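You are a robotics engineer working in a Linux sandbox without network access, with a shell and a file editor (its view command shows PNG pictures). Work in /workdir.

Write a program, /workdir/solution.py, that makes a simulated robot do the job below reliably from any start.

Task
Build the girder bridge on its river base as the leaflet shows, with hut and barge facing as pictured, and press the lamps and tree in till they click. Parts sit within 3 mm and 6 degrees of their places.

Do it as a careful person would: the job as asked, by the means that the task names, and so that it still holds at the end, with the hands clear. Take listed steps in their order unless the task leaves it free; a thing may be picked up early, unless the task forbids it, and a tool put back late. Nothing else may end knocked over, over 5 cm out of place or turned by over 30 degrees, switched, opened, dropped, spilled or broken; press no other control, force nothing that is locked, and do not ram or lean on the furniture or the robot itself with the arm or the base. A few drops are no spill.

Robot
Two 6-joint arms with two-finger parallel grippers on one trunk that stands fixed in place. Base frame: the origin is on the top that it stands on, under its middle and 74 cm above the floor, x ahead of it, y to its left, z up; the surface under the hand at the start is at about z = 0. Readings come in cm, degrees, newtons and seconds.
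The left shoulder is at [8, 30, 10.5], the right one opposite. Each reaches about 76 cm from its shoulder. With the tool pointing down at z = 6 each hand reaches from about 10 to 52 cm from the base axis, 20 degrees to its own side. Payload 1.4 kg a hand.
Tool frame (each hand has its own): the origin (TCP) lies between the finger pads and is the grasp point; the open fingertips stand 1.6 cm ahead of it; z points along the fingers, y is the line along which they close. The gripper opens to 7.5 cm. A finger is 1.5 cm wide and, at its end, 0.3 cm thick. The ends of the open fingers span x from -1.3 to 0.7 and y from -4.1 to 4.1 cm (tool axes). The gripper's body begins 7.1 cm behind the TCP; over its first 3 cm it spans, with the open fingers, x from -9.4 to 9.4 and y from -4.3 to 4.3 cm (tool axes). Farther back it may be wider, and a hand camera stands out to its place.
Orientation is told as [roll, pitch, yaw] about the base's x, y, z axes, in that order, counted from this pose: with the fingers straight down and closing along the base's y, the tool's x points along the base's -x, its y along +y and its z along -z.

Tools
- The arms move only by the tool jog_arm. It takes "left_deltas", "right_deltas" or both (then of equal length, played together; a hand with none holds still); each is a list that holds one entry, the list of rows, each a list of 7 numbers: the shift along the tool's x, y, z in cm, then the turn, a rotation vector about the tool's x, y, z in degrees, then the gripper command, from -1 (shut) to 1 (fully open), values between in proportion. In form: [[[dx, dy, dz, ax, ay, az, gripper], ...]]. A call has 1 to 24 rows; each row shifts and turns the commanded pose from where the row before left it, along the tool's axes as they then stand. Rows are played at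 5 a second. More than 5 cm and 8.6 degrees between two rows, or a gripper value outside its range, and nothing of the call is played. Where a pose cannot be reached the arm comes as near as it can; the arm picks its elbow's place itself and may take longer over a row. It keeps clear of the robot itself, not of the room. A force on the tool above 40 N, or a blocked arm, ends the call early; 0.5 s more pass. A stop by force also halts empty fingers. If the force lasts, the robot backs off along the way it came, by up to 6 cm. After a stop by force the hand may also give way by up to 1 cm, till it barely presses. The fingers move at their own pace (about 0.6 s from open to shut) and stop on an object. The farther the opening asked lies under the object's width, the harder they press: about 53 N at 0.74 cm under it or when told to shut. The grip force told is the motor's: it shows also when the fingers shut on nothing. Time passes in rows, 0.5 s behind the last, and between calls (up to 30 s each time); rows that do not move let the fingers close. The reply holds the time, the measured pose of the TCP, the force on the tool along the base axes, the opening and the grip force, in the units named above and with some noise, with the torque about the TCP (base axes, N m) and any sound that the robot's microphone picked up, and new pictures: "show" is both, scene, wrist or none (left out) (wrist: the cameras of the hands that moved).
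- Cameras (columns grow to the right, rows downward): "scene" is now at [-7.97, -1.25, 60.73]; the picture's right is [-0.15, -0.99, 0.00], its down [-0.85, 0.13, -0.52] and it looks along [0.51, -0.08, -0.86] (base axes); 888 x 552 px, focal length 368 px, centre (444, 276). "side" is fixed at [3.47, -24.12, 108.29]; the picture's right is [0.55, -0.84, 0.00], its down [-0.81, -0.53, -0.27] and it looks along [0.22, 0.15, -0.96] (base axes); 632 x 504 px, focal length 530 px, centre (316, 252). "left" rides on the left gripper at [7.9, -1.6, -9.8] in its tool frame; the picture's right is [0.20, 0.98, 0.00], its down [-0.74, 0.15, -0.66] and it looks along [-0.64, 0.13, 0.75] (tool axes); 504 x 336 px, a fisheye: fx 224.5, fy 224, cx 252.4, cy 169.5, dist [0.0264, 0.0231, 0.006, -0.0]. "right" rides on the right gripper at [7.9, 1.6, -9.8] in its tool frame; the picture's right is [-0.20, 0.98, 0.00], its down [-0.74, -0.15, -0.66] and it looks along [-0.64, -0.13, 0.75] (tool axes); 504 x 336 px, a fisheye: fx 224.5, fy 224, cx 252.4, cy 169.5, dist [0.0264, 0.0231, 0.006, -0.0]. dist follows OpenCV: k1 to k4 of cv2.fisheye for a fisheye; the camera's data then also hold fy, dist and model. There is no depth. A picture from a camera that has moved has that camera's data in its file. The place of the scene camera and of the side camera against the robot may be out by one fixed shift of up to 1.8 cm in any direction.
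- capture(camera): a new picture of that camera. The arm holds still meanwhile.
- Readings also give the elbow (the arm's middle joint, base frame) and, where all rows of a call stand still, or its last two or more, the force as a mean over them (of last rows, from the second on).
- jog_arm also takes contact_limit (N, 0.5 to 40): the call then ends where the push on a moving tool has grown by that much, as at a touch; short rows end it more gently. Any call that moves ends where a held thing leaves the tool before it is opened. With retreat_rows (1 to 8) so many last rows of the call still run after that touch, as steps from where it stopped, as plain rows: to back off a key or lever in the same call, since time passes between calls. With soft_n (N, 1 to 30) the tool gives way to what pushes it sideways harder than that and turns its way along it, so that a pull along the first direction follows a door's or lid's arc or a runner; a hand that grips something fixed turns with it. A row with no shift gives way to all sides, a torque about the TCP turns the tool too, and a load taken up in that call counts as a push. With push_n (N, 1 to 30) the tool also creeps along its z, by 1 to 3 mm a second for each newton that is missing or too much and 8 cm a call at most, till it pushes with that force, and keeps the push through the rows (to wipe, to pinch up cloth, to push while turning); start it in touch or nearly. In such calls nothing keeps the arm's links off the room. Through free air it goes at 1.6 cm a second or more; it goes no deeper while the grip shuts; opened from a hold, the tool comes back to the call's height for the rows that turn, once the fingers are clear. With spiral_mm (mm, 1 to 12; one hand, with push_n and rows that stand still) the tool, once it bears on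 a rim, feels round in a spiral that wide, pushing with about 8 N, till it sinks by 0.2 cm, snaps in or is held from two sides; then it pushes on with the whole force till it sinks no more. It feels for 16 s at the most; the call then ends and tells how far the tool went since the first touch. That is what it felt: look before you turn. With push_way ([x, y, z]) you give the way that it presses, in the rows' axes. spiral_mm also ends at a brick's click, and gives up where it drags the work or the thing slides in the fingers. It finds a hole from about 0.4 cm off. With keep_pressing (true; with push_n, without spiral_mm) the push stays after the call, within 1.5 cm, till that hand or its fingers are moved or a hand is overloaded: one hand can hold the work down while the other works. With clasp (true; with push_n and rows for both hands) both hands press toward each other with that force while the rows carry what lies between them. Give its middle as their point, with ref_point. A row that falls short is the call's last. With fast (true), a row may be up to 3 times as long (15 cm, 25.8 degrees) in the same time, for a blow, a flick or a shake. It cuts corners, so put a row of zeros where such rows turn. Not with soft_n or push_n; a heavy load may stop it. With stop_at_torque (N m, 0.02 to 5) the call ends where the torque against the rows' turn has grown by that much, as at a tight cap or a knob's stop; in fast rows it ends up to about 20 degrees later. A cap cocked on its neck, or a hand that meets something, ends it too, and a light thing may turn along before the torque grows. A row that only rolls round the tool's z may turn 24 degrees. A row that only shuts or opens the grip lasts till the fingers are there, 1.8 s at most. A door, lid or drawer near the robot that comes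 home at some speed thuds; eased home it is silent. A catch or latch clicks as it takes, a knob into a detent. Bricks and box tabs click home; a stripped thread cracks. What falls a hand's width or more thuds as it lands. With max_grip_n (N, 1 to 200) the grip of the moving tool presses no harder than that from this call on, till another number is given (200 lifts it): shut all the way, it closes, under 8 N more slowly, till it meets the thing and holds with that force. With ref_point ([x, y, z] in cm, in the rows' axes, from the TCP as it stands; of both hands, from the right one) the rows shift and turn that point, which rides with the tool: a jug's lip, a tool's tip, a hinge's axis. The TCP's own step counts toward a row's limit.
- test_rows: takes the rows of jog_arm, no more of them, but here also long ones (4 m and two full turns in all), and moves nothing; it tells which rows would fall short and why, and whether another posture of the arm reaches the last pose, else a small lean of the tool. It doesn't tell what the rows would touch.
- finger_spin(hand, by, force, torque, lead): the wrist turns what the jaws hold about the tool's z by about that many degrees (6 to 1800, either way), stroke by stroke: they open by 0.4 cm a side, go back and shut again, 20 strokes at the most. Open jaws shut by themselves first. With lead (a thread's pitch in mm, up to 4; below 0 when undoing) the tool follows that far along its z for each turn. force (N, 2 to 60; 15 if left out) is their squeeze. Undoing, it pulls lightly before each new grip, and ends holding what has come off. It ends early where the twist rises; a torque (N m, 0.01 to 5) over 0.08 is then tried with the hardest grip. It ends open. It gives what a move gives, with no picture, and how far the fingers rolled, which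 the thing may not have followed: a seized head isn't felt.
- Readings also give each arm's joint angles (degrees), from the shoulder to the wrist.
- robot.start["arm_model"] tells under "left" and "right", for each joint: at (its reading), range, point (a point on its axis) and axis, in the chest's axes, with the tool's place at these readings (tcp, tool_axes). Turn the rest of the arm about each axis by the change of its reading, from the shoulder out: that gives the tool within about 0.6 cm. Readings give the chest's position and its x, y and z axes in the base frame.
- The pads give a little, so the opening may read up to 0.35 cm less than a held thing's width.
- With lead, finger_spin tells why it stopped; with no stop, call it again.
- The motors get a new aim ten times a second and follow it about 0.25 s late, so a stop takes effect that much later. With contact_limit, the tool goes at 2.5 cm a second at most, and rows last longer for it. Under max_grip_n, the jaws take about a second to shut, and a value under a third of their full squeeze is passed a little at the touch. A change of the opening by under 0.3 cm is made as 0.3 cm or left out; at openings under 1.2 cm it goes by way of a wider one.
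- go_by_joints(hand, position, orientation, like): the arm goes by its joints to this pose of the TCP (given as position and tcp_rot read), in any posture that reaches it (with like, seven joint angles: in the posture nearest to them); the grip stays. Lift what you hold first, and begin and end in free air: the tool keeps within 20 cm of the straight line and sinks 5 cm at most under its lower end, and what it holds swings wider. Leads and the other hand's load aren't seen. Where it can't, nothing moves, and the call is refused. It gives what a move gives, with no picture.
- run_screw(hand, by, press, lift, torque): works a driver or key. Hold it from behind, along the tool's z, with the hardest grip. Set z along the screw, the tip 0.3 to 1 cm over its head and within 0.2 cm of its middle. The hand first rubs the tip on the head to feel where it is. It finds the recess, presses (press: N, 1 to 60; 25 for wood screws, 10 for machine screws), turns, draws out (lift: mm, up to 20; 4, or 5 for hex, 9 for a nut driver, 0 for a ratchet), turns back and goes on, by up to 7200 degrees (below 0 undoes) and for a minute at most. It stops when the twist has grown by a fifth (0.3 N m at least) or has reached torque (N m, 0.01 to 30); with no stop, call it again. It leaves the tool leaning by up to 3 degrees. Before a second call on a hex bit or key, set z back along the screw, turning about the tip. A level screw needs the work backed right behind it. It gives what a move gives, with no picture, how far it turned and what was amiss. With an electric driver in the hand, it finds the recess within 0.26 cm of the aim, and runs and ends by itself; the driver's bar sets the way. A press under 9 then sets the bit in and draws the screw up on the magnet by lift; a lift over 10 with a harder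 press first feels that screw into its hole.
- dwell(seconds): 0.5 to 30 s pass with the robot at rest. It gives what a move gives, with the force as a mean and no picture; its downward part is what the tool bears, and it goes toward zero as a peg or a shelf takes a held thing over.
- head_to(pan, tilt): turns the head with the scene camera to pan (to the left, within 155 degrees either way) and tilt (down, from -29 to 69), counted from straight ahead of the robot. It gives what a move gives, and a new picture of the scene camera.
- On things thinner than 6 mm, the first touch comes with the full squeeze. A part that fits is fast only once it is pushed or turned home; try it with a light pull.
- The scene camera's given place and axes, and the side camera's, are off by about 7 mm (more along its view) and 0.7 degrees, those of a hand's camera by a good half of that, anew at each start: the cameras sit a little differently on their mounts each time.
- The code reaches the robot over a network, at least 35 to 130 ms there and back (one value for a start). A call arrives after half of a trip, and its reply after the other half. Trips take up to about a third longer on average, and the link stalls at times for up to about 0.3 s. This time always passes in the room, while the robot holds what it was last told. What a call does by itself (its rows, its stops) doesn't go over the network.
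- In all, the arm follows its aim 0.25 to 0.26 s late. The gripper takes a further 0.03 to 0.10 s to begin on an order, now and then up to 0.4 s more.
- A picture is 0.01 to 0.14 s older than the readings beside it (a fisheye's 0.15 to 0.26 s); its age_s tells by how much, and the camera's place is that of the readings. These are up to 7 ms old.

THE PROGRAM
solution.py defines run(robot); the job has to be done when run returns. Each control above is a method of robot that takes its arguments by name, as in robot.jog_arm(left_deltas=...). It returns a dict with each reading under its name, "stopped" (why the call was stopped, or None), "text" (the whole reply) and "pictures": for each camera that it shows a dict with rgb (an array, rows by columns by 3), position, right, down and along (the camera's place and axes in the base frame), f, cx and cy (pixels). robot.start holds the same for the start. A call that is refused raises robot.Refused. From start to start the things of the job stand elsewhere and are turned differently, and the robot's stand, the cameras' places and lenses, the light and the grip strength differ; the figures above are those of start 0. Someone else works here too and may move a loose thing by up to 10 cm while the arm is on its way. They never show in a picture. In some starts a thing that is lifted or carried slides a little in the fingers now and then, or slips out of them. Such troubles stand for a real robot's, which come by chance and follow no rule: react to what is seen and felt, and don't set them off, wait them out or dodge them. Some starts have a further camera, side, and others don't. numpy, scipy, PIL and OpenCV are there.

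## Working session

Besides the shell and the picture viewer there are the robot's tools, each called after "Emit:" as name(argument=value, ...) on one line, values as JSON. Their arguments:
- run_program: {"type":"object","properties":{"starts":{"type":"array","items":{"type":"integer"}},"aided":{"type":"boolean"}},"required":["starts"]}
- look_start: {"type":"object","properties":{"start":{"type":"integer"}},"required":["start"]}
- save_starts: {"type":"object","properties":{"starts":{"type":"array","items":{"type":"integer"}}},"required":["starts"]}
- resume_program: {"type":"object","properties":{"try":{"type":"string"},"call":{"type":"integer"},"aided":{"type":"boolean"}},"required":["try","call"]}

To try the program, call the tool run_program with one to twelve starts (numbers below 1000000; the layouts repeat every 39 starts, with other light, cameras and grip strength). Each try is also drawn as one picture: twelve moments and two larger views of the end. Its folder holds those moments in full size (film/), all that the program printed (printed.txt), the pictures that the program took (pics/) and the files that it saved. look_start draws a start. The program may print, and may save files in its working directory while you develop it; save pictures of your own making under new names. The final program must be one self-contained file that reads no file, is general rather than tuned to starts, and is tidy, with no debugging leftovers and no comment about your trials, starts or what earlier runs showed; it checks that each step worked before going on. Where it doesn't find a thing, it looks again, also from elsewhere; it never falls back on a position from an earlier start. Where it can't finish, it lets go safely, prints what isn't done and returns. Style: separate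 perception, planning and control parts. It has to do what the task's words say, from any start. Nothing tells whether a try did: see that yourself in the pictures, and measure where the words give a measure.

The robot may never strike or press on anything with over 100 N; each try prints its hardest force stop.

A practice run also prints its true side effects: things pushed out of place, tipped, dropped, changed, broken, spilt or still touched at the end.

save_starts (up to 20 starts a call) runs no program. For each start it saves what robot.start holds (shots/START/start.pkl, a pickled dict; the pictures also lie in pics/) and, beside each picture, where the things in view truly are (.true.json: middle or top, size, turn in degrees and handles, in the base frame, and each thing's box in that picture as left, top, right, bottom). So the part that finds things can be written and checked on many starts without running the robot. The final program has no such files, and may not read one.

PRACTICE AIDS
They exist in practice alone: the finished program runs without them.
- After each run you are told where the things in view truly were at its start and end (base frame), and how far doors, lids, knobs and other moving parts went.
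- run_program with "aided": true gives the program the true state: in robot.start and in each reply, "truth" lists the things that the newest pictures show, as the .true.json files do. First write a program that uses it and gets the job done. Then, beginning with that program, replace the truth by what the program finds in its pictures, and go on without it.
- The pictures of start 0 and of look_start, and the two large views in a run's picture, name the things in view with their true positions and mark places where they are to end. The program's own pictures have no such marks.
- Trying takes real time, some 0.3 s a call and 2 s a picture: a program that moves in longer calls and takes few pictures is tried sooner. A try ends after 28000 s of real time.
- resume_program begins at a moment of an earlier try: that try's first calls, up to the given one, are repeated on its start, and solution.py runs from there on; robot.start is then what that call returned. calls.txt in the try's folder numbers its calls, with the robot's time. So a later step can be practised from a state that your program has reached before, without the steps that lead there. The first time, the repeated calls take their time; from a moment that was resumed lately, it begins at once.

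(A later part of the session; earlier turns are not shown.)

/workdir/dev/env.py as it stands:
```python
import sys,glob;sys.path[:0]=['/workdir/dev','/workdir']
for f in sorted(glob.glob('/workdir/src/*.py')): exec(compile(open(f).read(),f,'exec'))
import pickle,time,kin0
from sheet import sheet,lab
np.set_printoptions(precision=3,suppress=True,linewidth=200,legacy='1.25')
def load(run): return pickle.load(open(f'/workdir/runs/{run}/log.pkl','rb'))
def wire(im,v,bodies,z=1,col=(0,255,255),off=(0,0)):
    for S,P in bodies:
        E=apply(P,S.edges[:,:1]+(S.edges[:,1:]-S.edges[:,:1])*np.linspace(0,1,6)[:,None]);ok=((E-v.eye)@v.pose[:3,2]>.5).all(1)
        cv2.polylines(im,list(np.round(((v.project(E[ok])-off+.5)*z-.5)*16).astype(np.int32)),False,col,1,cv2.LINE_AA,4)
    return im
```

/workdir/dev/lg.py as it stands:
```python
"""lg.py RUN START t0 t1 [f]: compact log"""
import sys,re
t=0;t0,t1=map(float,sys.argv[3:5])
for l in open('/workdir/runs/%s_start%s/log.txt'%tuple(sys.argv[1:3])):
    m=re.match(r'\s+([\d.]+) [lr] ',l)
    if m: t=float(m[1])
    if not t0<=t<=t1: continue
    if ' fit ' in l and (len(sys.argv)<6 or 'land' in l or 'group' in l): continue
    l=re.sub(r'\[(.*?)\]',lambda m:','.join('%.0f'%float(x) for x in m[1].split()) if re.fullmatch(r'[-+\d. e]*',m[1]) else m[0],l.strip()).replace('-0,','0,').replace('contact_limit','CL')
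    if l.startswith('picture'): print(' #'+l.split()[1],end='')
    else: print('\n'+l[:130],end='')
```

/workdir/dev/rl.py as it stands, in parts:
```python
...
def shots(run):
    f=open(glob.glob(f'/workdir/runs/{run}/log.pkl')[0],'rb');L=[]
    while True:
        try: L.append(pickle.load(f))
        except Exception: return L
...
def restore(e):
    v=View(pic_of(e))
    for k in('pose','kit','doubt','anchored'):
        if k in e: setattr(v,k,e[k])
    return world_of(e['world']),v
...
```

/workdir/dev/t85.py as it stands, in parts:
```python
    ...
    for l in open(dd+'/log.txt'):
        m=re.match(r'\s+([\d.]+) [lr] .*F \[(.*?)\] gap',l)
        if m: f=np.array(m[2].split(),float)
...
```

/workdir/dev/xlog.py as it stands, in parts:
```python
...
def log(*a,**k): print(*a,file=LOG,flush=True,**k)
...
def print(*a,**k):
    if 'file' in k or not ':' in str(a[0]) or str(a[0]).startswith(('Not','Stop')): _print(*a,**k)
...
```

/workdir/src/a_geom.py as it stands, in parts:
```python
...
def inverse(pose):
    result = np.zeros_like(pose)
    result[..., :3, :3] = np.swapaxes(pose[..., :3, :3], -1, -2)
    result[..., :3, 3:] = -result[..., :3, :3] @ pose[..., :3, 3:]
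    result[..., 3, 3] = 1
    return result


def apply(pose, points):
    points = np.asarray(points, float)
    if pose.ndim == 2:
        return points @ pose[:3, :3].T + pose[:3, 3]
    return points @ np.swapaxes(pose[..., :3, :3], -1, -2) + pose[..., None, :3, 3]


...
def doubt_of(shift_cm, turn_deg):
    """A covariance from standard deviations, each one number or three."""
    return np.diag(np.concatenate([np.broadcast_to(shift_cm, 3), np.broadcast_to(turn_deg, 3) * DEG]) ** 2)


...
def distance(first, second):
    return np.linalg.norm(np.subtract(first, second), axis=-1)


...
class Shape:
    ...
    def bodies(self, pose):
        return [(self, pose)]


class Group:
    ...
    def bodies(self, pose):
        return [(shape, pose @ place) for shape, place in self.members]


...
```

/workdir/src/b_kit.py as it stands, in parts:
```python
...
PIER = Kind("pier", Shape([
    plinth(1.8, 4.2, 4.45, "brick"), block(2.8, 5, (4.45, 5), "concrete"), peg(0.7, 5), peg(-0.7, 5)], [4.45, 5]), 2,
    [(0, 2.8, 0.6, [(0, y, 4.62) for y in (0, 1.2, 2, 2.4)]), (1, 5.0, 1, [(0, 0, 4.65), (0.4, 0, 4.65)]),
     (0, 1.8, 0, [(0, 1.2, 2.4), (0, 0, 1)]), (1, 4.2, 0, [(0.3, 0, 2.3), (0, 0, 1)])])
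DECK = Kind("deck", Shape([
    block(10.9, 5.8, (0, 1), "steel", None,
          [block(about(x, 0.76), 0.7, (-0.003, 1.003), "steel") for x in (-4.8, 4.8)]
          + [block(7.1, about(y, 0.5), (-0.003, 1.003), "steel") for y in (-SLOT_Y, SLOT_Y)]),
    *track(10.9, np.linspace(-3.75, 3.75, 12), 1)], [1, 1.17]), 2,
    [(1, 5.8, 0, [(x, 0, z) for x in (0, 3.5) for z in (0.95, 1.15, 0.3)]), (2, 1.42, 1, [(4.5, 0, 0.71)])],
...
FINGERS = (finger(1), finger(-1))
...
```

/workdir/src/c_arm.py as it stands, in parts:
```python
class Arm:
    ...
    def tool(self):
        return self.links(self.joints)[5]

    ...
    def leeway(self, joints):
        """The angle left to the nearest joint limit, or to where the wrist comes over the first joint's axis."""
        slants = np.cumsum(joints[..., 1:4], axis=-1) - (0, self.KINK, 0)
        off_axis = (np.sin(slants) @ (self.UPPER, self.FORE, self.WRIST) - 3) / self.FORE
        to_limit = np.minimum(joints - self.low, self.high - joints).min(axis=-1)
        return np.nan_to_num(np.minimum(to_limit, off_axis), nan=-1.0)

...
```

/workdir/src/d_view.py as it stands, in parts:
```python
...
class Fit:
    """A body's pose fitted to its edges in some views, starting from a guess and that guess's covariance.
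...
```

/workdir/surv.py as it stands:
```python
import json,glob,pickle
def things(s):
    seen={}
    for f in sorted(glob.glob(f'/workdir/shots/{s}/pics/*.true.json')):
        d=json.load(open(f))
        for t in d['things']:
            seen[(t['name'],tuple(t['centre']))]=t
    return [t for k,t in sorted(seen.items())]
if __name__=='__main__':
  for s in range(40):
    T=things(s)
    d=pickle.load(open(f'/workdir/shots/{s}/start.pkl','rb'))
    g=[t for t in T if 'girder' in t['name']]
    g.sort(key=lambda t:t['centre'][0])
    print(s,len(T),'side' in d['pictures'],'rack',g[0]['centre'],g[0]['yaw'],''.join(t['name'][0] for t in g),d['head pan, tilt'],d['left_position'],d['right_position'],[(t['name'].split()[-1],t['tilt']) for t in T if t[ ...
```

View /workdir/v/a.png

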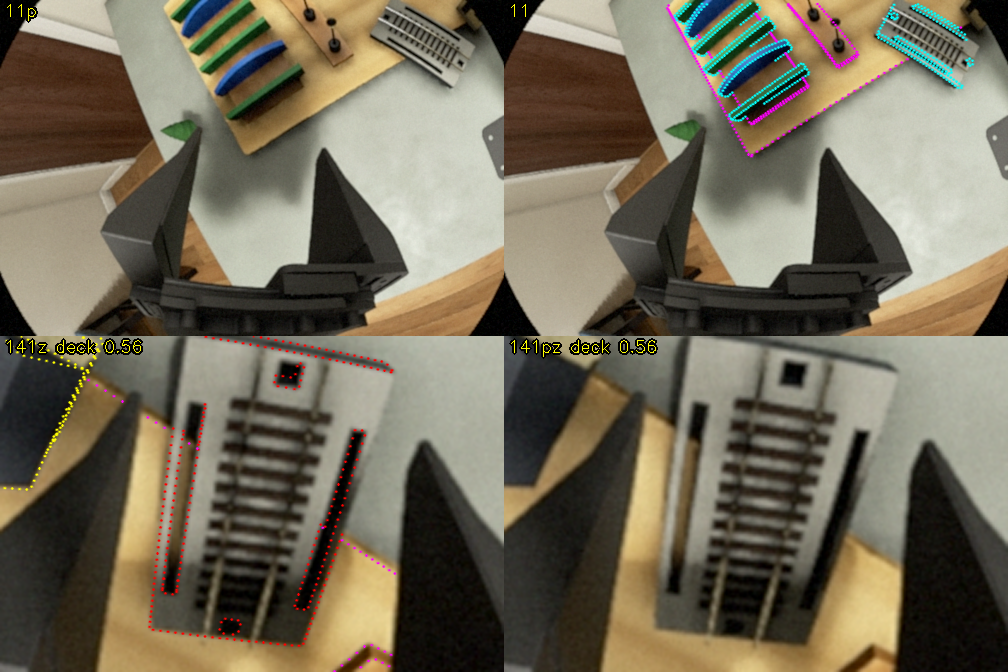

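```bash
cd /workdir/dev; grep -n "reversed" ../src/*.py; cat sim0.py | head -20; python lg.py 018 272 485 610 | cut -c1-110 | tr '\n' '|' | sed 's/ gap [0-9.]*//g; s/miss //g' | fold -w 4000
```

```text
../src/b_kit.py:148:    def reversed(self, pose):
../src/f_find.py:242:    sightings.append(Sighting(patches[-1], first.kind, first.kind.reversed(first.pose)))
"""offline worlds from truth"""
from env import *
import surv
kits=pickle.load(open('/workdir/dev/kits.pkl','rb'))
NAME={'pier footing':FOOTING,'stone abutment':ABUTMENT,'brick pier':PIER,'track deck':DECK,'straight girder':STRAIGHT,'bowed girder':BOWED,'lineside hut':HUT}
MOUNTS={'left':twist([7.864,-1.629,-9.799,-0.599,-0.488,1.304]),'right':twist([7.875,1.64,-9.734,-0.515,-0.633,1.69])}
TILT=[]
def part_(k,P,s):
    p=Part(k,P);p.sure=True;p.slack=s;return p
def truth_world(s):
    S=inverse(kits[s]['K']);w=World([Arm(h,MOUNTS[h]) for h in HANDS]);w.stand=S;w.wary=False
    for a in w.arms: a.stand=S;a.joints=np.radians([75*a.side,-10,80,70,0,0])
    for t in surv.things(s):
        k=NAME.get(t['name'])
        if k is None or 'girder' in t['name']: continue
        c=apply(S,t['centre']);r=min(k.rests,key=lambda r:abs(math.acos(np.clip(r[2,2],-1,1))-t['tilt']*DEG))
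        P=turn(2,t['yaw']*DEG)@r;P[:3,3]+=c-apply(P,k.shape.centre);P=k.settled(P);P=k.settled(shift(*(c-apply(P,k.shape.centre)))@P);TILT.append((s,k.name,t['tilt'],round(math.acos(np.clip(P[2,2],-1,1))/DEG)));w.parts.append(part_(k,P,.2))
    for k,P in zip((STRAIGHT,BOWED,STRAIGHT,STRAIGHT,BOWED,STRAIGHT),RACK_SLOTS): w.parts.append(part_(k,P,.1))
    for P in HOLDER_HOLES[:2]: w.parts.append(part_(LAMP,P,.1))
    return w
|487.2 r 37 fast -1,3,1 F 1,-1,1|491.0 r 14 fast 0,0,2 F 3,0,1 #72|494.8 r 12 0,0,2 F 1,0,0 #73|misfit 3,13,14 1,3,13 1,3,1|497.3 r 4 0,0,-1 F 3,0,1 #74|misfit 1,10,11 0,-1,11 1,-2,1|499.9 r 5 0,0,-1 F 3,2,1 #75|misfit 2,11,12 0,2,11 1,1,1|502.3 r 5 -1,2,1 F 2,1,1 #76|misfit 2,13,14 0,-2,13 0,-2,0|504.6 r 4 0,-1,-0 F 1,1,1 #77|misfit 2,11,12 1,2,12 1,3,0|507.0 r 5 -1,1,2 F 2,0,1 #78|misfit 4,12,14 -3,-4,13 -3,-3,-1|509.6 r 6 -2,2,8 F 2,-3,14 #79|misfit 2,9,9 -2,1,9 0,1,-0|512.0 r 5 CL 3,-1,-8 F -4,-2,-2|513.9 r 4 -2,0,-0 F 2,1,0 #80|misfit 2,9,11 0,2,10 2,2,1|516.6 r 6 1,0,0 F 1,1,1 #81|misfit 1,12,12 1,-1,12 0,-1,1|519.1 r 5 0,0,0 F 2,1,0 #82|misfit 3,11,13 1,2,12 1,2,0|521.8 r 5 1,2,2 F 0,0,0 #83|misfit 3,13,15 1,-3,14 -1,-3,-1|524.3 r 5 -2,0,-3 F 4,1,1 #84|misfit 4,8,9 -4,1,8 -1,1,-0|527.2 r 7 0,1,1 F 4,1,1 #85|misfit 3,13,14 1,3,13 0,3,-0|530.2 r 6 0,3,8 F -2,-2,9 #86|misfit 1,8,9 1,1,9 0,0,-0|532.8 r 4 CL 0,0,-8 F 0,-1,-1|534.4 r 3 0,-1,0 F 3,1,0 #87|misfit 1,10,10 -1,0,10 0,1,-0|536.9 r 5 -2,1,8 F 3,-1,13 #88|misfit 1,8,9 1,1,8 0,0,-0|539.7 r 5 CL 2,0,-6 F -3,-1,-2|541.5 r 4 0,-1,-1 F 3,1,2 #89|misfit 4,9,10 -1,-4,9 0,-4,0|544.1 r 6 1,0,-1 F 2,1,0 #90|misfit 2,10,12 2,0,11 1,1,0|546.5 r 5 -1,0,1 F 1,0,1 #91|misfit 2,13,14 -1,-2,13 -1,-1,-0|549.0 r 5 -1,1,-1 F 4,1,1 #92|misfit 4,10,13 2,4,11 3,4,1|551.8 r 6 1,1,3 F 1,0,1 #93|misfit 3,14,16 -1,-3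,15 -3,-4,-1|554.2 r 4 0,0,-1 F -1,0,0 #94|misfit 4,10,12 2,4,11 2,3,1|556.6 r 5 0,5,8 F -2,-2,8 #95|misfit 2,8,9 -2,1,8 -2,0,-1|559.0 r 4 CL -1,-3,-7 F -2,-1,-2|561.0 r 5 0,-1,-1 F 1,0,1 #96|misfit 3,9,9 -1,3,9 0,2,0|563.7 r 5 0,1,0 F 2,1,0 #97|misfit 5,11,13 0,-5,12 -1,-4,-0|566.1 r 5 0,0,-2 F 3,1,1 #98|misfit 3,9,10 0,3,10 0,2,1|568.8 r 6 0,2,2 F 1,0,1 #99|misfit 2,14,15 0,-2,14 0,-2,-0|571.2 r 5 1,0,0 F 0,0,1 #100|misfit 1,11,12 1,0,12 0,0,-0|573.7 r 6 -1,1,8 F 2,-3,14 #101|misfit 4,8,10 4,1,9 2,4,-0|576.5 r 5 CL 0,1,-7 F -3,-1,-2|578.6 r 5 0,-1,-0 F 1,0,0 #102|misfit 0,10,10 0,0,10 0,1,-0|581.0 r 5 -1,2,8 F -2,-3,11 #103|misfit 3,8,9 -3,1,8 -1,-2,-1|583.3 r 4 CL 0,0,-9 F -2,-1,-2|SETBACK the pier does not go in|586.0 r 8 CL 1,-1,-1 F 1,1,-1|587.0 r 0  F 1,0,-1 #104|PLAN right pier pier 3,-6,12 t0 4.2 held r(t10 w5.1) t=587|588.9 r 2 fast 0,0,1 F 5,1,1 #105|592.7 r 12 -1,1,1 F 2,0,0 #106|misfit 3,12,14 1,3,13 2,3,1|595.0 r 5 0,1,1 F 0,0,0 #107|misfit 1,13,13 1,0,13 0,-1,1|597.8 r 6 1,2,3 F 4,1,6 #108|misfit 1,1,2 1,1,2 -1,-1,-0|599.8 r 2 0,2,2 F 3,0,7 #109|misfit 2,1,1 1,1,1 0,1,-0|601.8 r 1 -1,0,-1 F 0,0,4|603.0 r 0  F 0,0,1|605.1 r 5 0,-1,-1 F 0,0,-1 #110|SEATED right pier #111|PLAN left deck deck -24,19,1 t6 3.4 l(t18 w5.8) l(t20 w5.8) t=606|609.7 r 8 fast -1,0,-1 F 1,1,1|
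```

```bash
cd /workdir/dev; cat > ins.py <<'EOF'
"""ins.py RUN START t0 t1: per look: first held fit, group fit, misfit, force"""
import sys,re
t=0;t0,t1=map(float,sys.argv[3:5]);cur=[];F=''
def nums(s,f='%.1f'): return ','.join(f%float(x) for x in s.split()).replace('-0.0','0').replace('0.0','0')
for l in open('/workdir/runs/%s_start%s/log.txt'%tuple(sys.argv[1:3])):
    m=re.match(r'\s+([\d.]+) [lr] .*F \[(.*?)\]',l)
    if m: t=float(m[1]);F=nums(m[2],'%.0f')
    if not t0<=t<=t1: continue
    if 'picture' in l: cur=['#'+l.split()[1]];n=0
    m=re.match(r'\s+fit (.*?) q([\d.]+) n(\d+)/[\d.]+ \[(.*?)\]',l)
    if m and m[1]!='land':
        if m[1]=='group': cur.append('G q%s n%s %s'%(m[2],m[3],nums(m[4])))
        else:
            n+=1
            if n==1: cur.append('q%s n%s %s'%(m[2],m[3],nums(m[4])))
    m=re.match(r'\s+misfit \[(.*?)\]',l)
    if m: print(*cur,'x%d'%n,'M',nums(m[1]),'F',F)
    if 'SETBACK' in l: print(l.strip())
EOF
python ins.py 018 272 490 562; echo; python ins.py 018 245 1110 1175; echo; python ins.py 018 262 275 345
```

```text
#73 q0.52 n185 -3.2,0.3,0,0.6,2.8,0.3 G q0.86 n59 0.2,0.2,0.1,0,0,-0.2 x5 M 2.8,12.6,14.0 F 1,-0,0
#74 q0.46 n183 -5.0,1.4,0,1.8,4.8,0.6 G q0.80 n68 0.2,0.3,0.2,0,0,-0.2 x3 M 1.4,10.5,11.4 F 3,0,1
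#75 q0.53 n184 -1.2,0.8,0.2,1.0,1.1,0.4 G q0.63 n71 0.6,0.1,0.1,0,-0.1,-0.3 x1 M 2.5,10.6,11.6 F 3,2,1
#76 q0.52 n183 1.1,0.6,0.1,0.7,-1.2,0.3 G q0.78 n74 0.2,0.3,0.1,0,0,-0.2 x1 M 2.0,13.0,13.7 F 2,1,1
#77 q0.51 n185 -2.0,1.5,0.3,1.8,2.0,0.7 G q0.59 n64 0.4,0.2,0.1,0,-0.1,-0.2 x1 M 2.5,11.1,12.4 F 1,1,1
#78 q0.57 n178 1.2,-1.5,-0.1,-1.5,-1.2,-0.5 G q0.71 n93 0.2,0.3,0.1,0,0,-0.3 x1 M 4.3,11.5,14.5 F 2,0,1
#79 q0.63 n177 1.3,-1.5,-0.1,-1.5,-1.3,-0.5 G q0.79 n52 -0.1,0.3,0.1,0,0,-0.6 x1 M 1.9,8.5,8.8 F 2,-3,14
#80 q0.56 n185 -1.0,0.5,0.1,0.6,1.0,0.2 G q0.79 n44 -0.1,0.2,0.1,0,0,-0.4 x3 M 2.0,9.2,10.9 F 2,1,0
#81 q0.45 n184 -3.5,0.6,-0.1,0.7,3.8,0 G q0.79 n67 -0.1,0.2,0.1,0,0,-0.5 x3 M 1.2,11.7,12.1 F 1,1,1
#82 q0.52 n185 -2.1,1.0,0.2,1.2,2.1,0.3 G q0.72 n52 0.1,0.1,0.1,0,0,-0.5 x1 M 2.6,11.3,12.7 F 2,1,0
#83 q0.52 n179 0.9,-0.3,0.1,-0.3,-1.0,-0.2 G q0.71 n88 -0.1,0.3,0.1,-0.1,0,-0.5 x1 M 3.2,13.5,15.2 F -0,-0,0
#84 q0.55 n182 0.3,-1.3,-0.1,-1.3,-0.2,-0.5 G q0.69 n70 0.1,0.1,0.1,0,0,-0.6 x1 M 3.6,7.9,8.9 F 4,1,1
#85 q0.48 n187 -2.7,-0.9,0,-1.0,2.9,-0.8 G q0.82 n58 0,0.1,0,0,0,-0.5 x3 M 2.9,12.7,13.8 F 4,1,1
#86 q0.51 n182 -1.5,-1.9,0.1,-2.1,1.7,-0.8 G q0.83 n62 -0.2,0.3,0,0,0,-0.3 x1 M 1.2,8.5,8.6 F -2,-2,9
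#87 q0.46 n182 -2.9,-2.0,0.1,-2.2,3.1,-1.1 G q0.83 n51 -0.2,0.2,0,0,0,-0.4 x3 M 0.7,9.8,10.3 F 3,1,0
#88 q0.48 n182 -2.1,-2.0,0.1,-2.1,2.3,-0.9 G q0.84 n62 -0.2,0.2,0,0,0,-0.3 x1 M 1.1,8.2,8.6 F 3,-1,13
#89 q0.56 n183 1.5,-2.0,-0.1,-2.0,-1.5,-0.9 G q0.76 n87 -0.2,0.2,0.2,0,0,-0.2 x1 M 4.0,8.6,9.8 F 3,1,2
#90 q0.56 n182 0.5,-0.7,0,-0.6,-0.6,-0.4 G q0.81 n68 -0.2,0.1,0.1,0,0,-0.2 x1 M 2.1,10.4,11.6 F 2,1,0
#91 q0.57 n177 1.3,-1.7,-0.1,-1.8,-1.3,-0.7 G q0.78 n85 -0.3,0.4,0.1,0,0,-0.1 x1 M 2.4,12.9,13.8 F 1,0,1
#92 q0.49 n186 -2.6,1.2,0.2,1.3,2.8,0.2 G q0.82 n53 -0.3,0.3,0.1,0,0,-0.1 x5 M 4.1,10,12.9 F 4,1,1
#93 q0.52 n181 1.1,-1.6,-0.1,-1.6,-1.1,-0.8 G q0.77 n81 -0.4,0.3,0.1,0,0,-0.1 x1 M 3.1,13.6,16.3 F 1,-0,1
#94 q0.51 n185 -1.5,0.9,0.2,1.0,1.5,0.2 G q0.80 n49 -0.2,0.2,0.1,0,0,-0.1 x1 M 4.0,10.1,12.4 F -1,-0,0
#95 q0.57 n183 0.7,-1.2,-0.1,-1.1,-0.8,-0.6 G q0.81 n49 -0.5,0.4,0,0,0,-0.2 x1 M 1.9,7.7,8.8 F -2,-2,8
#96 q0.49 n185 -2.4,-0.8,0.1,-1.0,2.5,-0.7 G q0.74 n64 0.3,0.1,0,0,0,-0.8 x5 M 3.1,8.7,9.3 F 1,0,1

#132 q0.32 n158 2.9,1.6,-1.2,0.7,-2.8,-0.3 G q0.47 n92 0.3,0.1,0,-0.1,0,-0.6 x14 M 3.0,13.8,14.4 F -0,0,1
#133 q0.35 n156 3.2,1.4,-1.2,0.5,-3.2,-0.5 G q0.45 n84 0.4,0.2,0,-0.1,0,-0.2 x14 M 1.4,11.7,12.1 F -0,0,0
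#134 q0.35 n156 3.0,1.4,-1.2,0.4,-3.0,-0.4 G q0.48 n75 0.2,0,0.1,0,0,-0.2 x14 M 1.3,11.6,11.8 F 0,0,1
#135 q0.35 n157 3.0,1.5,-1.2,0.5,-2.9,-0.3 G q0.46 n75 0.4,0.2,0.1,-0.1,0,-0.4 x14 M 0.9,11.6,11.7 F 0,-0,0
#136 q0.34 n140 2.8,0.2,-1.1,-0.3,-2.8,-1.1 G q0.44 n84 -0.5,0.5,0,-0.1,0,-0.5 x14 M 3.4,0.2,1.0 F 0,-0,1
#137 q0.34 n144 2.9,-0.1,-1.0,-0.7,-2.8,-1.1 G q0.44 n84 -0.6,0.5,0,0,0,-0.6 x14 M 3.7,-1.0,-0.2 F 1,-0,-0
#138 q0.34 n138 3.2,-0.2,-0.9,-0.8,-3.1,-0.8 G q0.39 n90 -0.5,0.6,0.1,0,0,-0.3 G q0.45 n810 -0.1,-0.2,-0.2,0,0,0 x14 M 3.0,-0.4,0.2 F -1,2,-1
#139 q0.36 n159 3.0,1.5,-1.2,0.6,-2.8,-0.4 G q0.47 n96 0,-0.2,0.1,-0.1,0,-0.1 x14 M 1.7,13.1,14.2 F -0,0,0
#140 q0.34 n165 2.8,1.4,-1.2,0.4,-2.7,-0.4 G q0.44 n105 -0.2,-0.3,0.2,-0.1,0,-0.3 x14 M 1.0,10.3,10.4 F 1,-1,-0
#141 q0.30 n140 2.6,0.4,-1.2,-0.1,-2.4,-0.9 G q0.46 n84 -0.5,0.5,0.1,-0.1,0,-0.3 x14 M 3.2,1.0,1.8 F -0,-0,1
#142 q0.34 n138 3.2,-0.2,-1.0,-0.7,-3.1,-0.8 G q0.41 n92 -0.6,0.4,0.1,-0.1,0,-0.7 G q0.47 n807 -0.1,-0.1,-0.1,0.1,0,0.1 x14 M 3.1,-0.9,0.1 F -2,2,-1
#143 q0.35 n137 2.6,-0.2,-1.0,-0.7,-2.5,-1.4 G q0.41 n106 -0.6,0.5,0.1,0,0,-0.6 G q0.47 n803 0,-0.2,-0.2,0.1,-0.1,0.1 x14 M 3.2,-1.0,-0.1 F 0,-0,1
#144 q0.33 n163 3.1,1.4,-1.2,0.4,-3.1,-0.4 G q0.50 n107 0.2,-0.2,0.1,-0.1,0,-0.4 x14 M 2.7,12.5,13.7 F 1,-1,0
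#145 q0.37 n157 3.1,1.4,-1.2,0.4,-3.0,-0.3 G q0.47 n89 0.1,-0.2,0.2,0,0,-0.5 x14 M 0.4,10.8,11.0 F 0,-0,0
#146 q0.31 n139 2.2,0.1,-1.1,-0.5,-1.9,-1.3 G q0.41 n83 -0.1,0.4,0,-0.1,0,-0.6 G q0.48 n773 0.1,-0.1,-0.2,0,0,-0.1 x14 M 3.4,0.9,1.9 F 0,-0,1
#147 q0.35 n145 2.8,0.1,-1.0,-0.5,-2.7,-1.1 G q0.41 n101 -0.1,0.3,0.1,0,-0.1,-0.4 G q0.47 n807 -0.1,0,0,0,0,0 x14 M 3.3,-0.9,-0.1 F -2,2,-1
#148 q0.34 n141 3.0,-0.2,-1.0,-0.7,-2.8,-0.8 G q0.37 n101 -0.1,0.1,0,0,-0.1,0.2 G q0.48 n805 0,-0.1,-0.1,0.1,0,0.1 x14 M 3.7,-1.1,-0.2 F -0,0,4
#149 q0.36 n158 2.9,1.4,-1.2,0.4,-2.8,-0.4 G q0.46 n91 0.3,0.2,0.1,0,-0.1,-0.2 x14 M 1.2,13.2,13.9 F -0,-0,0

#29 q0.38 n127 0.1,0.5,0.4,0,0.3,-0.7 G q0.70 n531 0,0,0,0,0,0 x5 M 2.0,12.0,14.4 F -1,-1,1
#30 q0.40 n123 0.1,0.5,0.3,0.3,0.4,-0.8 G q0.68 n531 0,0,0,0,0,0 x5 M 0.2,12.1,12.4 F -0,0,1
#31 q0.38 n94 0.3,0.2,0.2,0.4,0.2,-0.5 G q0.63 n579 0,0,0,0,0,0 x14 M 2.8,1.8,2.5 F -0,0,5
#32 q0.40 n87 0.3,0.3,0.2,0.6,0.4,-0.4 G q0.63 n579 -0.1,0,0,0,0,-0.1 x5 M 2.8,1.6,2.5 F -5,0,10
#33 q0.39 n88 0.3,0.3,0.3,0.6,0.4,-0.3 G q0.63 n579 -0.1,0,0,0,0,0 x5 M 2.8,1.7,2.4 F -10,2,16
#34 q0.39 n123 0.1,0.5,0.3,0.4,0.3,-0.7 G q0.69 n582 0,0,0,0,0,0 x5 M 5.3,9.5,10.9 F -0,-0,1
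#35 q0.39 n123 0.1,0.2,0.3,0,0.3,-1.0 G q0.69 n531 0,0,0,0,0,0 x5 M 1.3,11.7,12.3 F -0,0,1
#36 q0.38 n124 0.1,0.3,0.3,0,0.3,-1.1 G q0.69 n521 0,0,0,0,0,0 x5 M 0.8,12.8,13.0 F -0,-0,1
#37 q0.38 n94 0.4,0.2,0.3,0.4,-0.3,-0.6 G q0.64 n578 -0.1,0,0,0,0,0 x14 M 2.8,1.9,2.3 F -6,0,9
#38 q0.37 n93 0.5,0,0.2,-0.1,-0.1,-0.6 G q0.65 n577 0,0,0,0,0,0 x14 M 3.1,1.1,2.8 F -5,1,13
#39 q0.38 n92 0.4,0.1,0.4,0,0.1,-0.6 G q0.64 n577 0,0,0,0,0,0 x14 M 3.0,1.7,2.5 F -10,0,15
#40 q0.39 n123 0.1,0.5,0.3,0.4,0.6,-0.8 G q0.70 n542 0,0,0,0,0,-0.1 x5 M 4.6,9.6,11.3 F -0,0,1
#41 q0.38 n123 0.1,0.6,0.3,0.4,0.4,-0.9 G q0.68 n525 0,0,0,0,0,0 x5 M 0.6,11.0,11.2 F 0,0,1
#42 q0.37 n93 0.3,0.4,0.3,0.5,0.2,-0.7 G q0.63 n579 0,0,0,0,0,0 x14 M 2.6,1.9,2.2 F -3,-0,9
#43 q0.38 n98 0.3,0.1,0.2,0,0,-1.0 G q0.63 n579 -0.1,0,0,0,0,0 x5 M 3.0,1.3,2.8 F -5,0,13
#44 q0.37 n92 0.6,0,0.2,-0.2,-0.4,-0.5 G q0.64 n579 0,0,0,0,0,0 x14 M 3.1,1.3,2.5 F -11,0,17
#45 q0.37 n124 0,0.4,0.3,0.2,0.4,-1.1 G q0.69 n552 0,0,0,0,0,0 x14 M 3.3,9.8,11.2 F -0,0,1
```

```bash
cd /workdir/dev; python rl.py 18_272:73z,78z,86z,73pz,78pz,86pz
```

```text
(no output)
```

View /workdir/v/a.png

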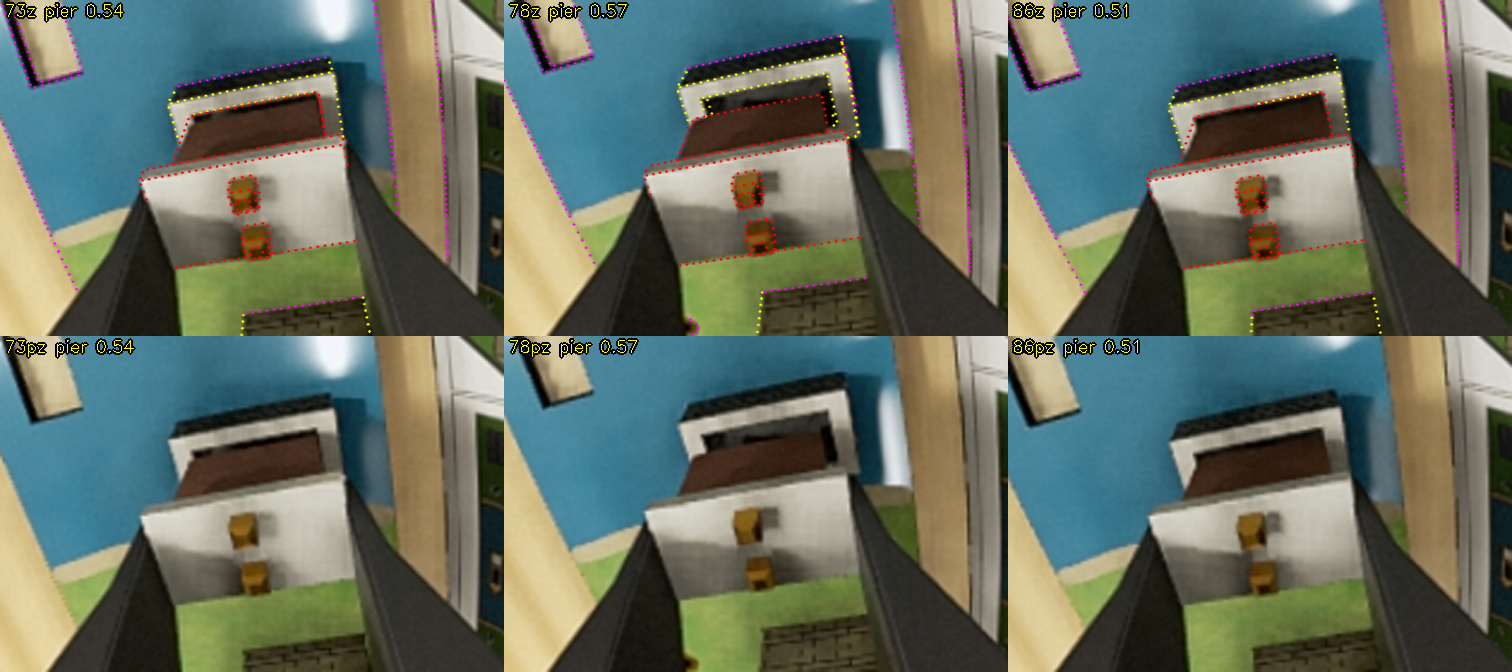

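```bash
cd /workdir/dev; python lg.py 018 241 747 775 f | cut -c1-110 | tr '\n' '|' | sed 's/miss //g'; echo; python lg.py 018 241 816 840 f | cut -c1-110 | tr '\n' '|' | sed 's/miss //g'; echo;  python lg.py 018 241 1072 1098 f | cut -c1-110 | tr '\n' '|' | sed 's/miss //g'
```

```text
|752.6 l 7 fast 0,1,0 F 6,0,4 gap 6.71|759.0 l 26 fast -1,-1,0 F 1,0,1 gap 6.71|761.1 l 6 fast 0,2,0 F 1,1,1 gap 6.71|762.3 l 0  F 0,1,1 gap 7.2 #109|fit deck q0.53 n1092/0.54 -1,-1,0,1,0,0|fit deck q0.53 n1092/0.54 -1,-1,0,1,0,0|764.5 l 4 -1,0,1 F -1,-6,11 gap 7.2 #110|fit deck q0.53 n1301/0.54 0,0,0,0,0,0|fit deck q0.53 n1301/0.54 0,0,0,0,0,0|766.1 l 1 -2,0,0 F -3,-9,19 gap 7.18|SETBACK the hand has met something|767.7 l 3 1,1,-4 F 1,0,-2 gap 7.2|770.2 l 8 fast 0,-1,0 F 0,2,-3 gap 7.2|
|816.0 l 5 fast 0,0,1 F 0,0,0 gap 7.5 #117|APPRAISE 4 dec -> deck -23,24,1 t10 trust 0.51 lead 1.91|PLAN middle deck deck -23,24,1 t10 5.6 l(t22 w5.8) l(t20 w5.8) t=816|819.2 l 0  F 0,0,-0 gap 7.2|821.7 l 8 fast 1,-1,-1 F 1,1,1 gap 7.2 #118|fit deck q0.50 n1068/0.51 0,1,0,2,0,-0|fit deck q0.50 n1068/0.51 0,1,0,2,0,-0|823.9 l 4 -2,1,1 F -1,3,5 gap 7.2 #119|fit deck q0.48 n1265/0.48 0,0,0,0,0,-0|fit deck q0.48 n1265/0.48 0,0,0,0,0,-0|825.4 l 1 -2,2,1 F -1,7,17 gap 7.18|SETBACK the hand has met something|827.0 l 3 1,-2,-2 F 1,-1,-1 gap 7.2|829.5 l 7 fast 2,0,0 F -1,-1,-2 gap 7.2|836.2 l 28 fast -2,1,-0 F 0,-2,1 gap 7.2|838.2 l 5 fast 0,0,1 F 0,0,1 gap 7.2|839.1 l 0  F -1,2,-0 gap 7.5 #120|fit pier q0.53 n89/0.55 0,0,1,0,0,0|fit pier q0.52 n89/0.55 0,0,1,0,0,0|SEATED left pier|
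|1072.0 l 9 fast 0,-1,0 F -2,-1,-0 gap 7.5 #158|APPRAISE 3 dec -> deck -23,24,1 t10 trust 0.54 lead 2.35|PLAN right deck deck -23,24,1 t10 20.7 l(t20 w5.8) l*(t75 w5.8) r*(t78 w5.8) r(t70 w5.8) t=1072|1081.3 l 10 fast 1,-2,-0 F 0,1,1 gap 7.5|1085.7 l 19 fast -1,1,-0 F 2,1,1 gap 7.5|1087.7 l 7 fast 0,1,-0 F 0,-1,1 gap 7.5|1089.1 l 2 fast 0,-1,1 F 1,-2,0 gap 7.5 #159|fit deck q0.46 n921/0.47 1,-1,0,-1,0,0|fit deck q0.45 n968/0.47 1,-1,0,-1,0,0|1091.8 l 7 -2,0,-0 F 0,0,2 gap 7.5 #160|fit deck q0.39 n1288/0.42 0,0,0,1,0,0|fit deck q0.40 n1288/0.43 0,0,0,1,0,0|1093.8 l 0  F 0,-1,1 gap 5.73|1097.4 l 13 CL 1,-1,-2 F 0,0,-2 gap 5.73 #161|fit deck q0.37 n1246/0.41 0,0,0,1,-1,-1|fit deck q0.37 n1246/0.41 0,0,0,1,-1,-1|fit deck q0.36 n1246/0.40 0,0,0,1,-1,-1|fit deck q0.37 n1250/0.41 0,0,0,1,-1,-1|fit deck q0.37 n1246/0.41 0,0,0,1,-1,-1|fit deck q0.37 n1246/0.41 0,0,0,1,-1,-1|fit deck q0.37 n1246/0.41 0,0,0,1,-1,-1|fit deck q0.36 n1246/0.40 0,0,0,1,-1,-1|fit deck q0.37 n1246/0.41 0,0,0,1,-1,-1|fit deck q0.38 n1262/0.41 0,0,0,1,-1,-1|fit deck q0.37 n1246/0.41 0,0,0,1,-1,-1|fit deck q0.38 n1242/0.43 0,0,0,1,-1,-1|fit deck q0.37 n1245/0.42 0,0,0,1,-1,-1|fit deck q0.37 n1245/0.42 0,0,0,1,-1,-1|
```

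```bash
cd /workdir/dev; python rl.py 18_241:109,110,119,160
```

```text
(no output)
```

View /workdir/v/a.png

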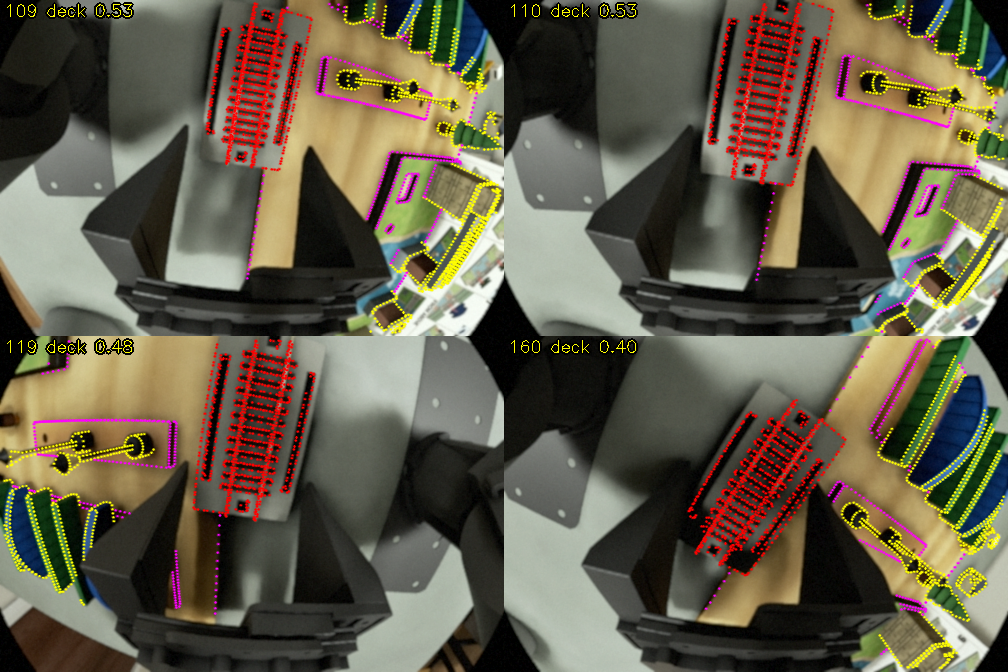

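```bash
cd /workdir/dev; cat > t98.py <<'EOF'
from rl import *
L=shots('018_start241')
for i in (110,119,160):
    w,v=restore(L[i]);a=w.arms[0];d=min([p for p in w.parts if p.kind is DECK],key=lambda p:distance(p.centre,a.tool[:3,3]))
    print(i,[round(apply(inverse(v.kit)@P,s.points)[:,2].min(),2) for s,P in a.bodies() if s in FINGERS],[round(apply(P,s.points)[:,2].min(),2) for s,P in a.bodies() if s in FINGERS],'deck low',apply(d.pose,DECK.shape.points)[:,2].min().round(2),np.degrees(a.joints).round(),np.degrees(a.leeway(a.joints)).round())
EOF
python t98.py; sed -n '236,312p' ../src/g_plan.py; for r in 015 016 018; do grep -c "met something" ../runs/${r}_*/log.txt | grep -v ":0" | sed 's/.*runs.//; s/.log.txt//' | tr '\n' ' '; done
```

```text
110 [1.65, 0.23] [1.65, 0.23] deck low -0.05 [-60. -12. 145.  56. -20.  31.] 28.0
119 [0.2, 1.65] [0.2, 1.65] deck low -0.13 [ 51. -16. 147.  56.  19. -30.] 26.0
160 [1.3, 0.25] [1.35, 0.31] deck low -0.11 [-40. -11. 144.  57. -16.  30.] 29.0
    bodies = world.bodies([*world.arms, *without]) + links
    for start in range(0, len(chosen), 60):
        batch = chosen[start:start + 60]
        in_view = cast(bodies, target, -sight[batch])[0] * ranges[batch] < 1
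        room = arm_room(space, arm.frames(joints[batch], WIDEST))
        for number in batch[in_view & (room > 1.8)]:
            yield costs[number], joints[number]


def hand_frames(arm, tools, gaps):
    """Like Arm.frames for the hand alone, from tool poses."""
    shut, opened = arm.frames(np.array([arm.joints] * 2), [0, 1])
    return (tools @ inverse(shut[5]))[:, None] @ (shut + np.reshape(gaps, (-1, 1, 1, 1)) * (opened - shut))


@functools.cache
def grasps_of(kind):
    """All ways to hold a kind of part: the tool's poses in its frame, the widths, and a cost for each."""
    poses, widths, costs = [], [], []
    for axis, faces, cost, points in kind.grips:
        for point, sign, angle in itertools.product(points, (1, -1), GRASP_ANGLES):
            closing, ahead = sign * np.eye(3)[axis], np.eye(3)[(axis + 1) % 3]
            pose = frame(np.array([np.cross(closing, ahead), closing, ahead]).T, point)
            pose = pose @ turn(1, angle) @ shift(*-FINGERTIP)
            if not poses or np.abs((kind.symmetries @ pose)[:, None] - poses).max(axis=(2, 3)).min() > 1e-6:
                poses.append(pose)
                widths.append(faces)
                costs.append(cost + 0.25 * math.hypot(*point[:2]))
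    poses, widths, costs = np.array(poses), np.array(widths), np.array(costs)
    frames = hand_frames(Arm("left", shift(7.9, 0, -8.6)), poses, widths + (0.7 if kind is TREE else 0.1))
    clear = Space([(kind.shape, np.eye(4), 0.0)]).clearance(arm_probe(None, False), frames, 0.1) > 0.01
    return poses[clear], widths[clear], costs[clear]


class Stop:
    """A pose in which a part rests, with the variants in which a hand may meet it there.

    A girder may lean a little in its slot. With skew, the fingers may close askew and so pull the part straight.
    """

    def __init__(self, kind, pose, cost=0.0, spare=1.4, skew=False):
        leans = (0, -3.5, 3.5, -6.5, 6.5, -10, 10) if kind in GIRDERS and pose[2, 2] > 0.9 else (0,)
        skews = list(itertools.product((0, -11, 11), (0, -20, 20))) if skew and not kind.round else [(0, 0)]
        variants = [(kind.levelled(pose) @ twin, shift(z=0.45) @ turn(0, lean * DEG) @ shift(z=-0.45),
                     shift(*FINGERTIP) @ turn(0, roll * DEG) @ turn(2, spin * DEG) @ shift(*-FINGERTIP),
                     cost + 0.035 * lean ** 2 + 0.3 * abs(roll) + 0.2 * abs(spin), spare + 1.2 * bool(roll or spin))
                    for twin in kind.symmetries for lean in leans for roll, spin in skews]
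        self.rests, self.leans, self.skews, self.extra, self.spares = (np.array(column) for column in zip(*variants))
        self.costs = self.examined = None
        self.stances = {}

    def tools(self, variants, grasps):
        return self.rests[variants] @ self.leans[variants] @ grasps @ self.skews[variants]


class Stance:
    """How an arm takes a part that rests in a pose, or leaves it there.

    reach is the tool's pose against the resting part, grasp that against the held part, and away the way that the
    open hand goes back.
    """

    def __init__(self, arm, rest, tool, grasp, width, gap, away, in_air=False):
        self.arm, self.rest, self.tool, self.reach, self.grasp = arm, rest, tool, inverse(rest) @ tool, grasp
        self.width, self.gap, self.away, self.in_air = width, gap, away, in_air


def posture_costs(arm, tools):
    """How awkward tool poses are for an arm; infinite where it cannot take them."""
    joints = arm.joints_for(tools)
    leeway = arm.leeway(joints) / DEG
    overlook = tools[:, 2, :3] @ unit(arm.mount[:3, 3])
    costs = (0.2 + (np.maximum(12.5 - leeway, 0) / 9) ** 2 + 1.5 * (1 + tools[:, 2, 2])
             + 5 * np.maximum(0.45 - overlook, 0) + 0.3 * joints[:, 4] ** 2)
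    return np.where(leeway > 1.5, costs, np.inf)


016_start200:1 018_start241:5 
```

```bash
cd /workdir/dev; cat > t99.py <<'EOF'
from rl import *
L=shots('018_start272')
def hold(i): return L[i+1]['world']['arms'][1]['hold']
for i in range(69,90):
    w,v=restore(L[i]);a=w.arms[1]
    if not a.load: continue
    b=w.bodies([a.load])
    print(i,*['%.2f'%Fit(PIER.shape,a.tool@hold(j),doubt_of(0.005,0.1),[(v,b)],(1,)).quality for j in (i,78,73,i-1)], (inverse(hold(78))@hold(i))[:3,3].round(2)*10)
EOF
python t99.py
```

```text
71 0.66 0.65 0.46 0.52 [ 0.5 -0.4 -0.9]
72 0.63 0.63 0.47 0.62 [ 0.4 -0.3 -0.8]
73 0.52 0.57 0.52 0.56 [-2.3  0.6 -0.6]
74 0.53 0.56 0.45 0.45 [-1.2  1.5  0.2]
75 0.53 0.55 0.49 0.49 [-2.4  2.3  0.4]
76 0.52 0.57 0.44 0.50 [-0.1  2.1  0.2]
77 0.51 0.57 0.45 0.49 [-3.2  2.9  0.5]
78 0.57 0.57 0.45 0.43 [0. 0. 0.]
79 0.63 0.63 0.45 0.63 [ 0.  0. -0.]
80 0.56 0.55 0.49 0.55 [-2.2  2.   0.3]
81 0.52 0.56 0.44 0.52 [-1.3  1.8  0.2]
82 0.52 0.58 0.46 0.49 [-3.4  2.8  0.4]
83 0.52 0.56 0.44 0.43 [-0.4  1.5  0.3]
84 0.55 0.55 0.44 0.50 [-1.   0.5  0.1]
85 0.48 0.57 0.50 0.56 [-4.   0.8  0.2]
86 0.51 0.54 0.46 0.39 [-2.8 -0.2  0.2]
87 0.46 0.56 0.43 0.45 [-4.2 -0.3  0.3]
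88 0.48 0.55 0.44 0.43 [-3.4 -0.2  0.2]
89 0.57 0.56 0.43 0.41 [ 0.2 -0.1 -0. ]
```

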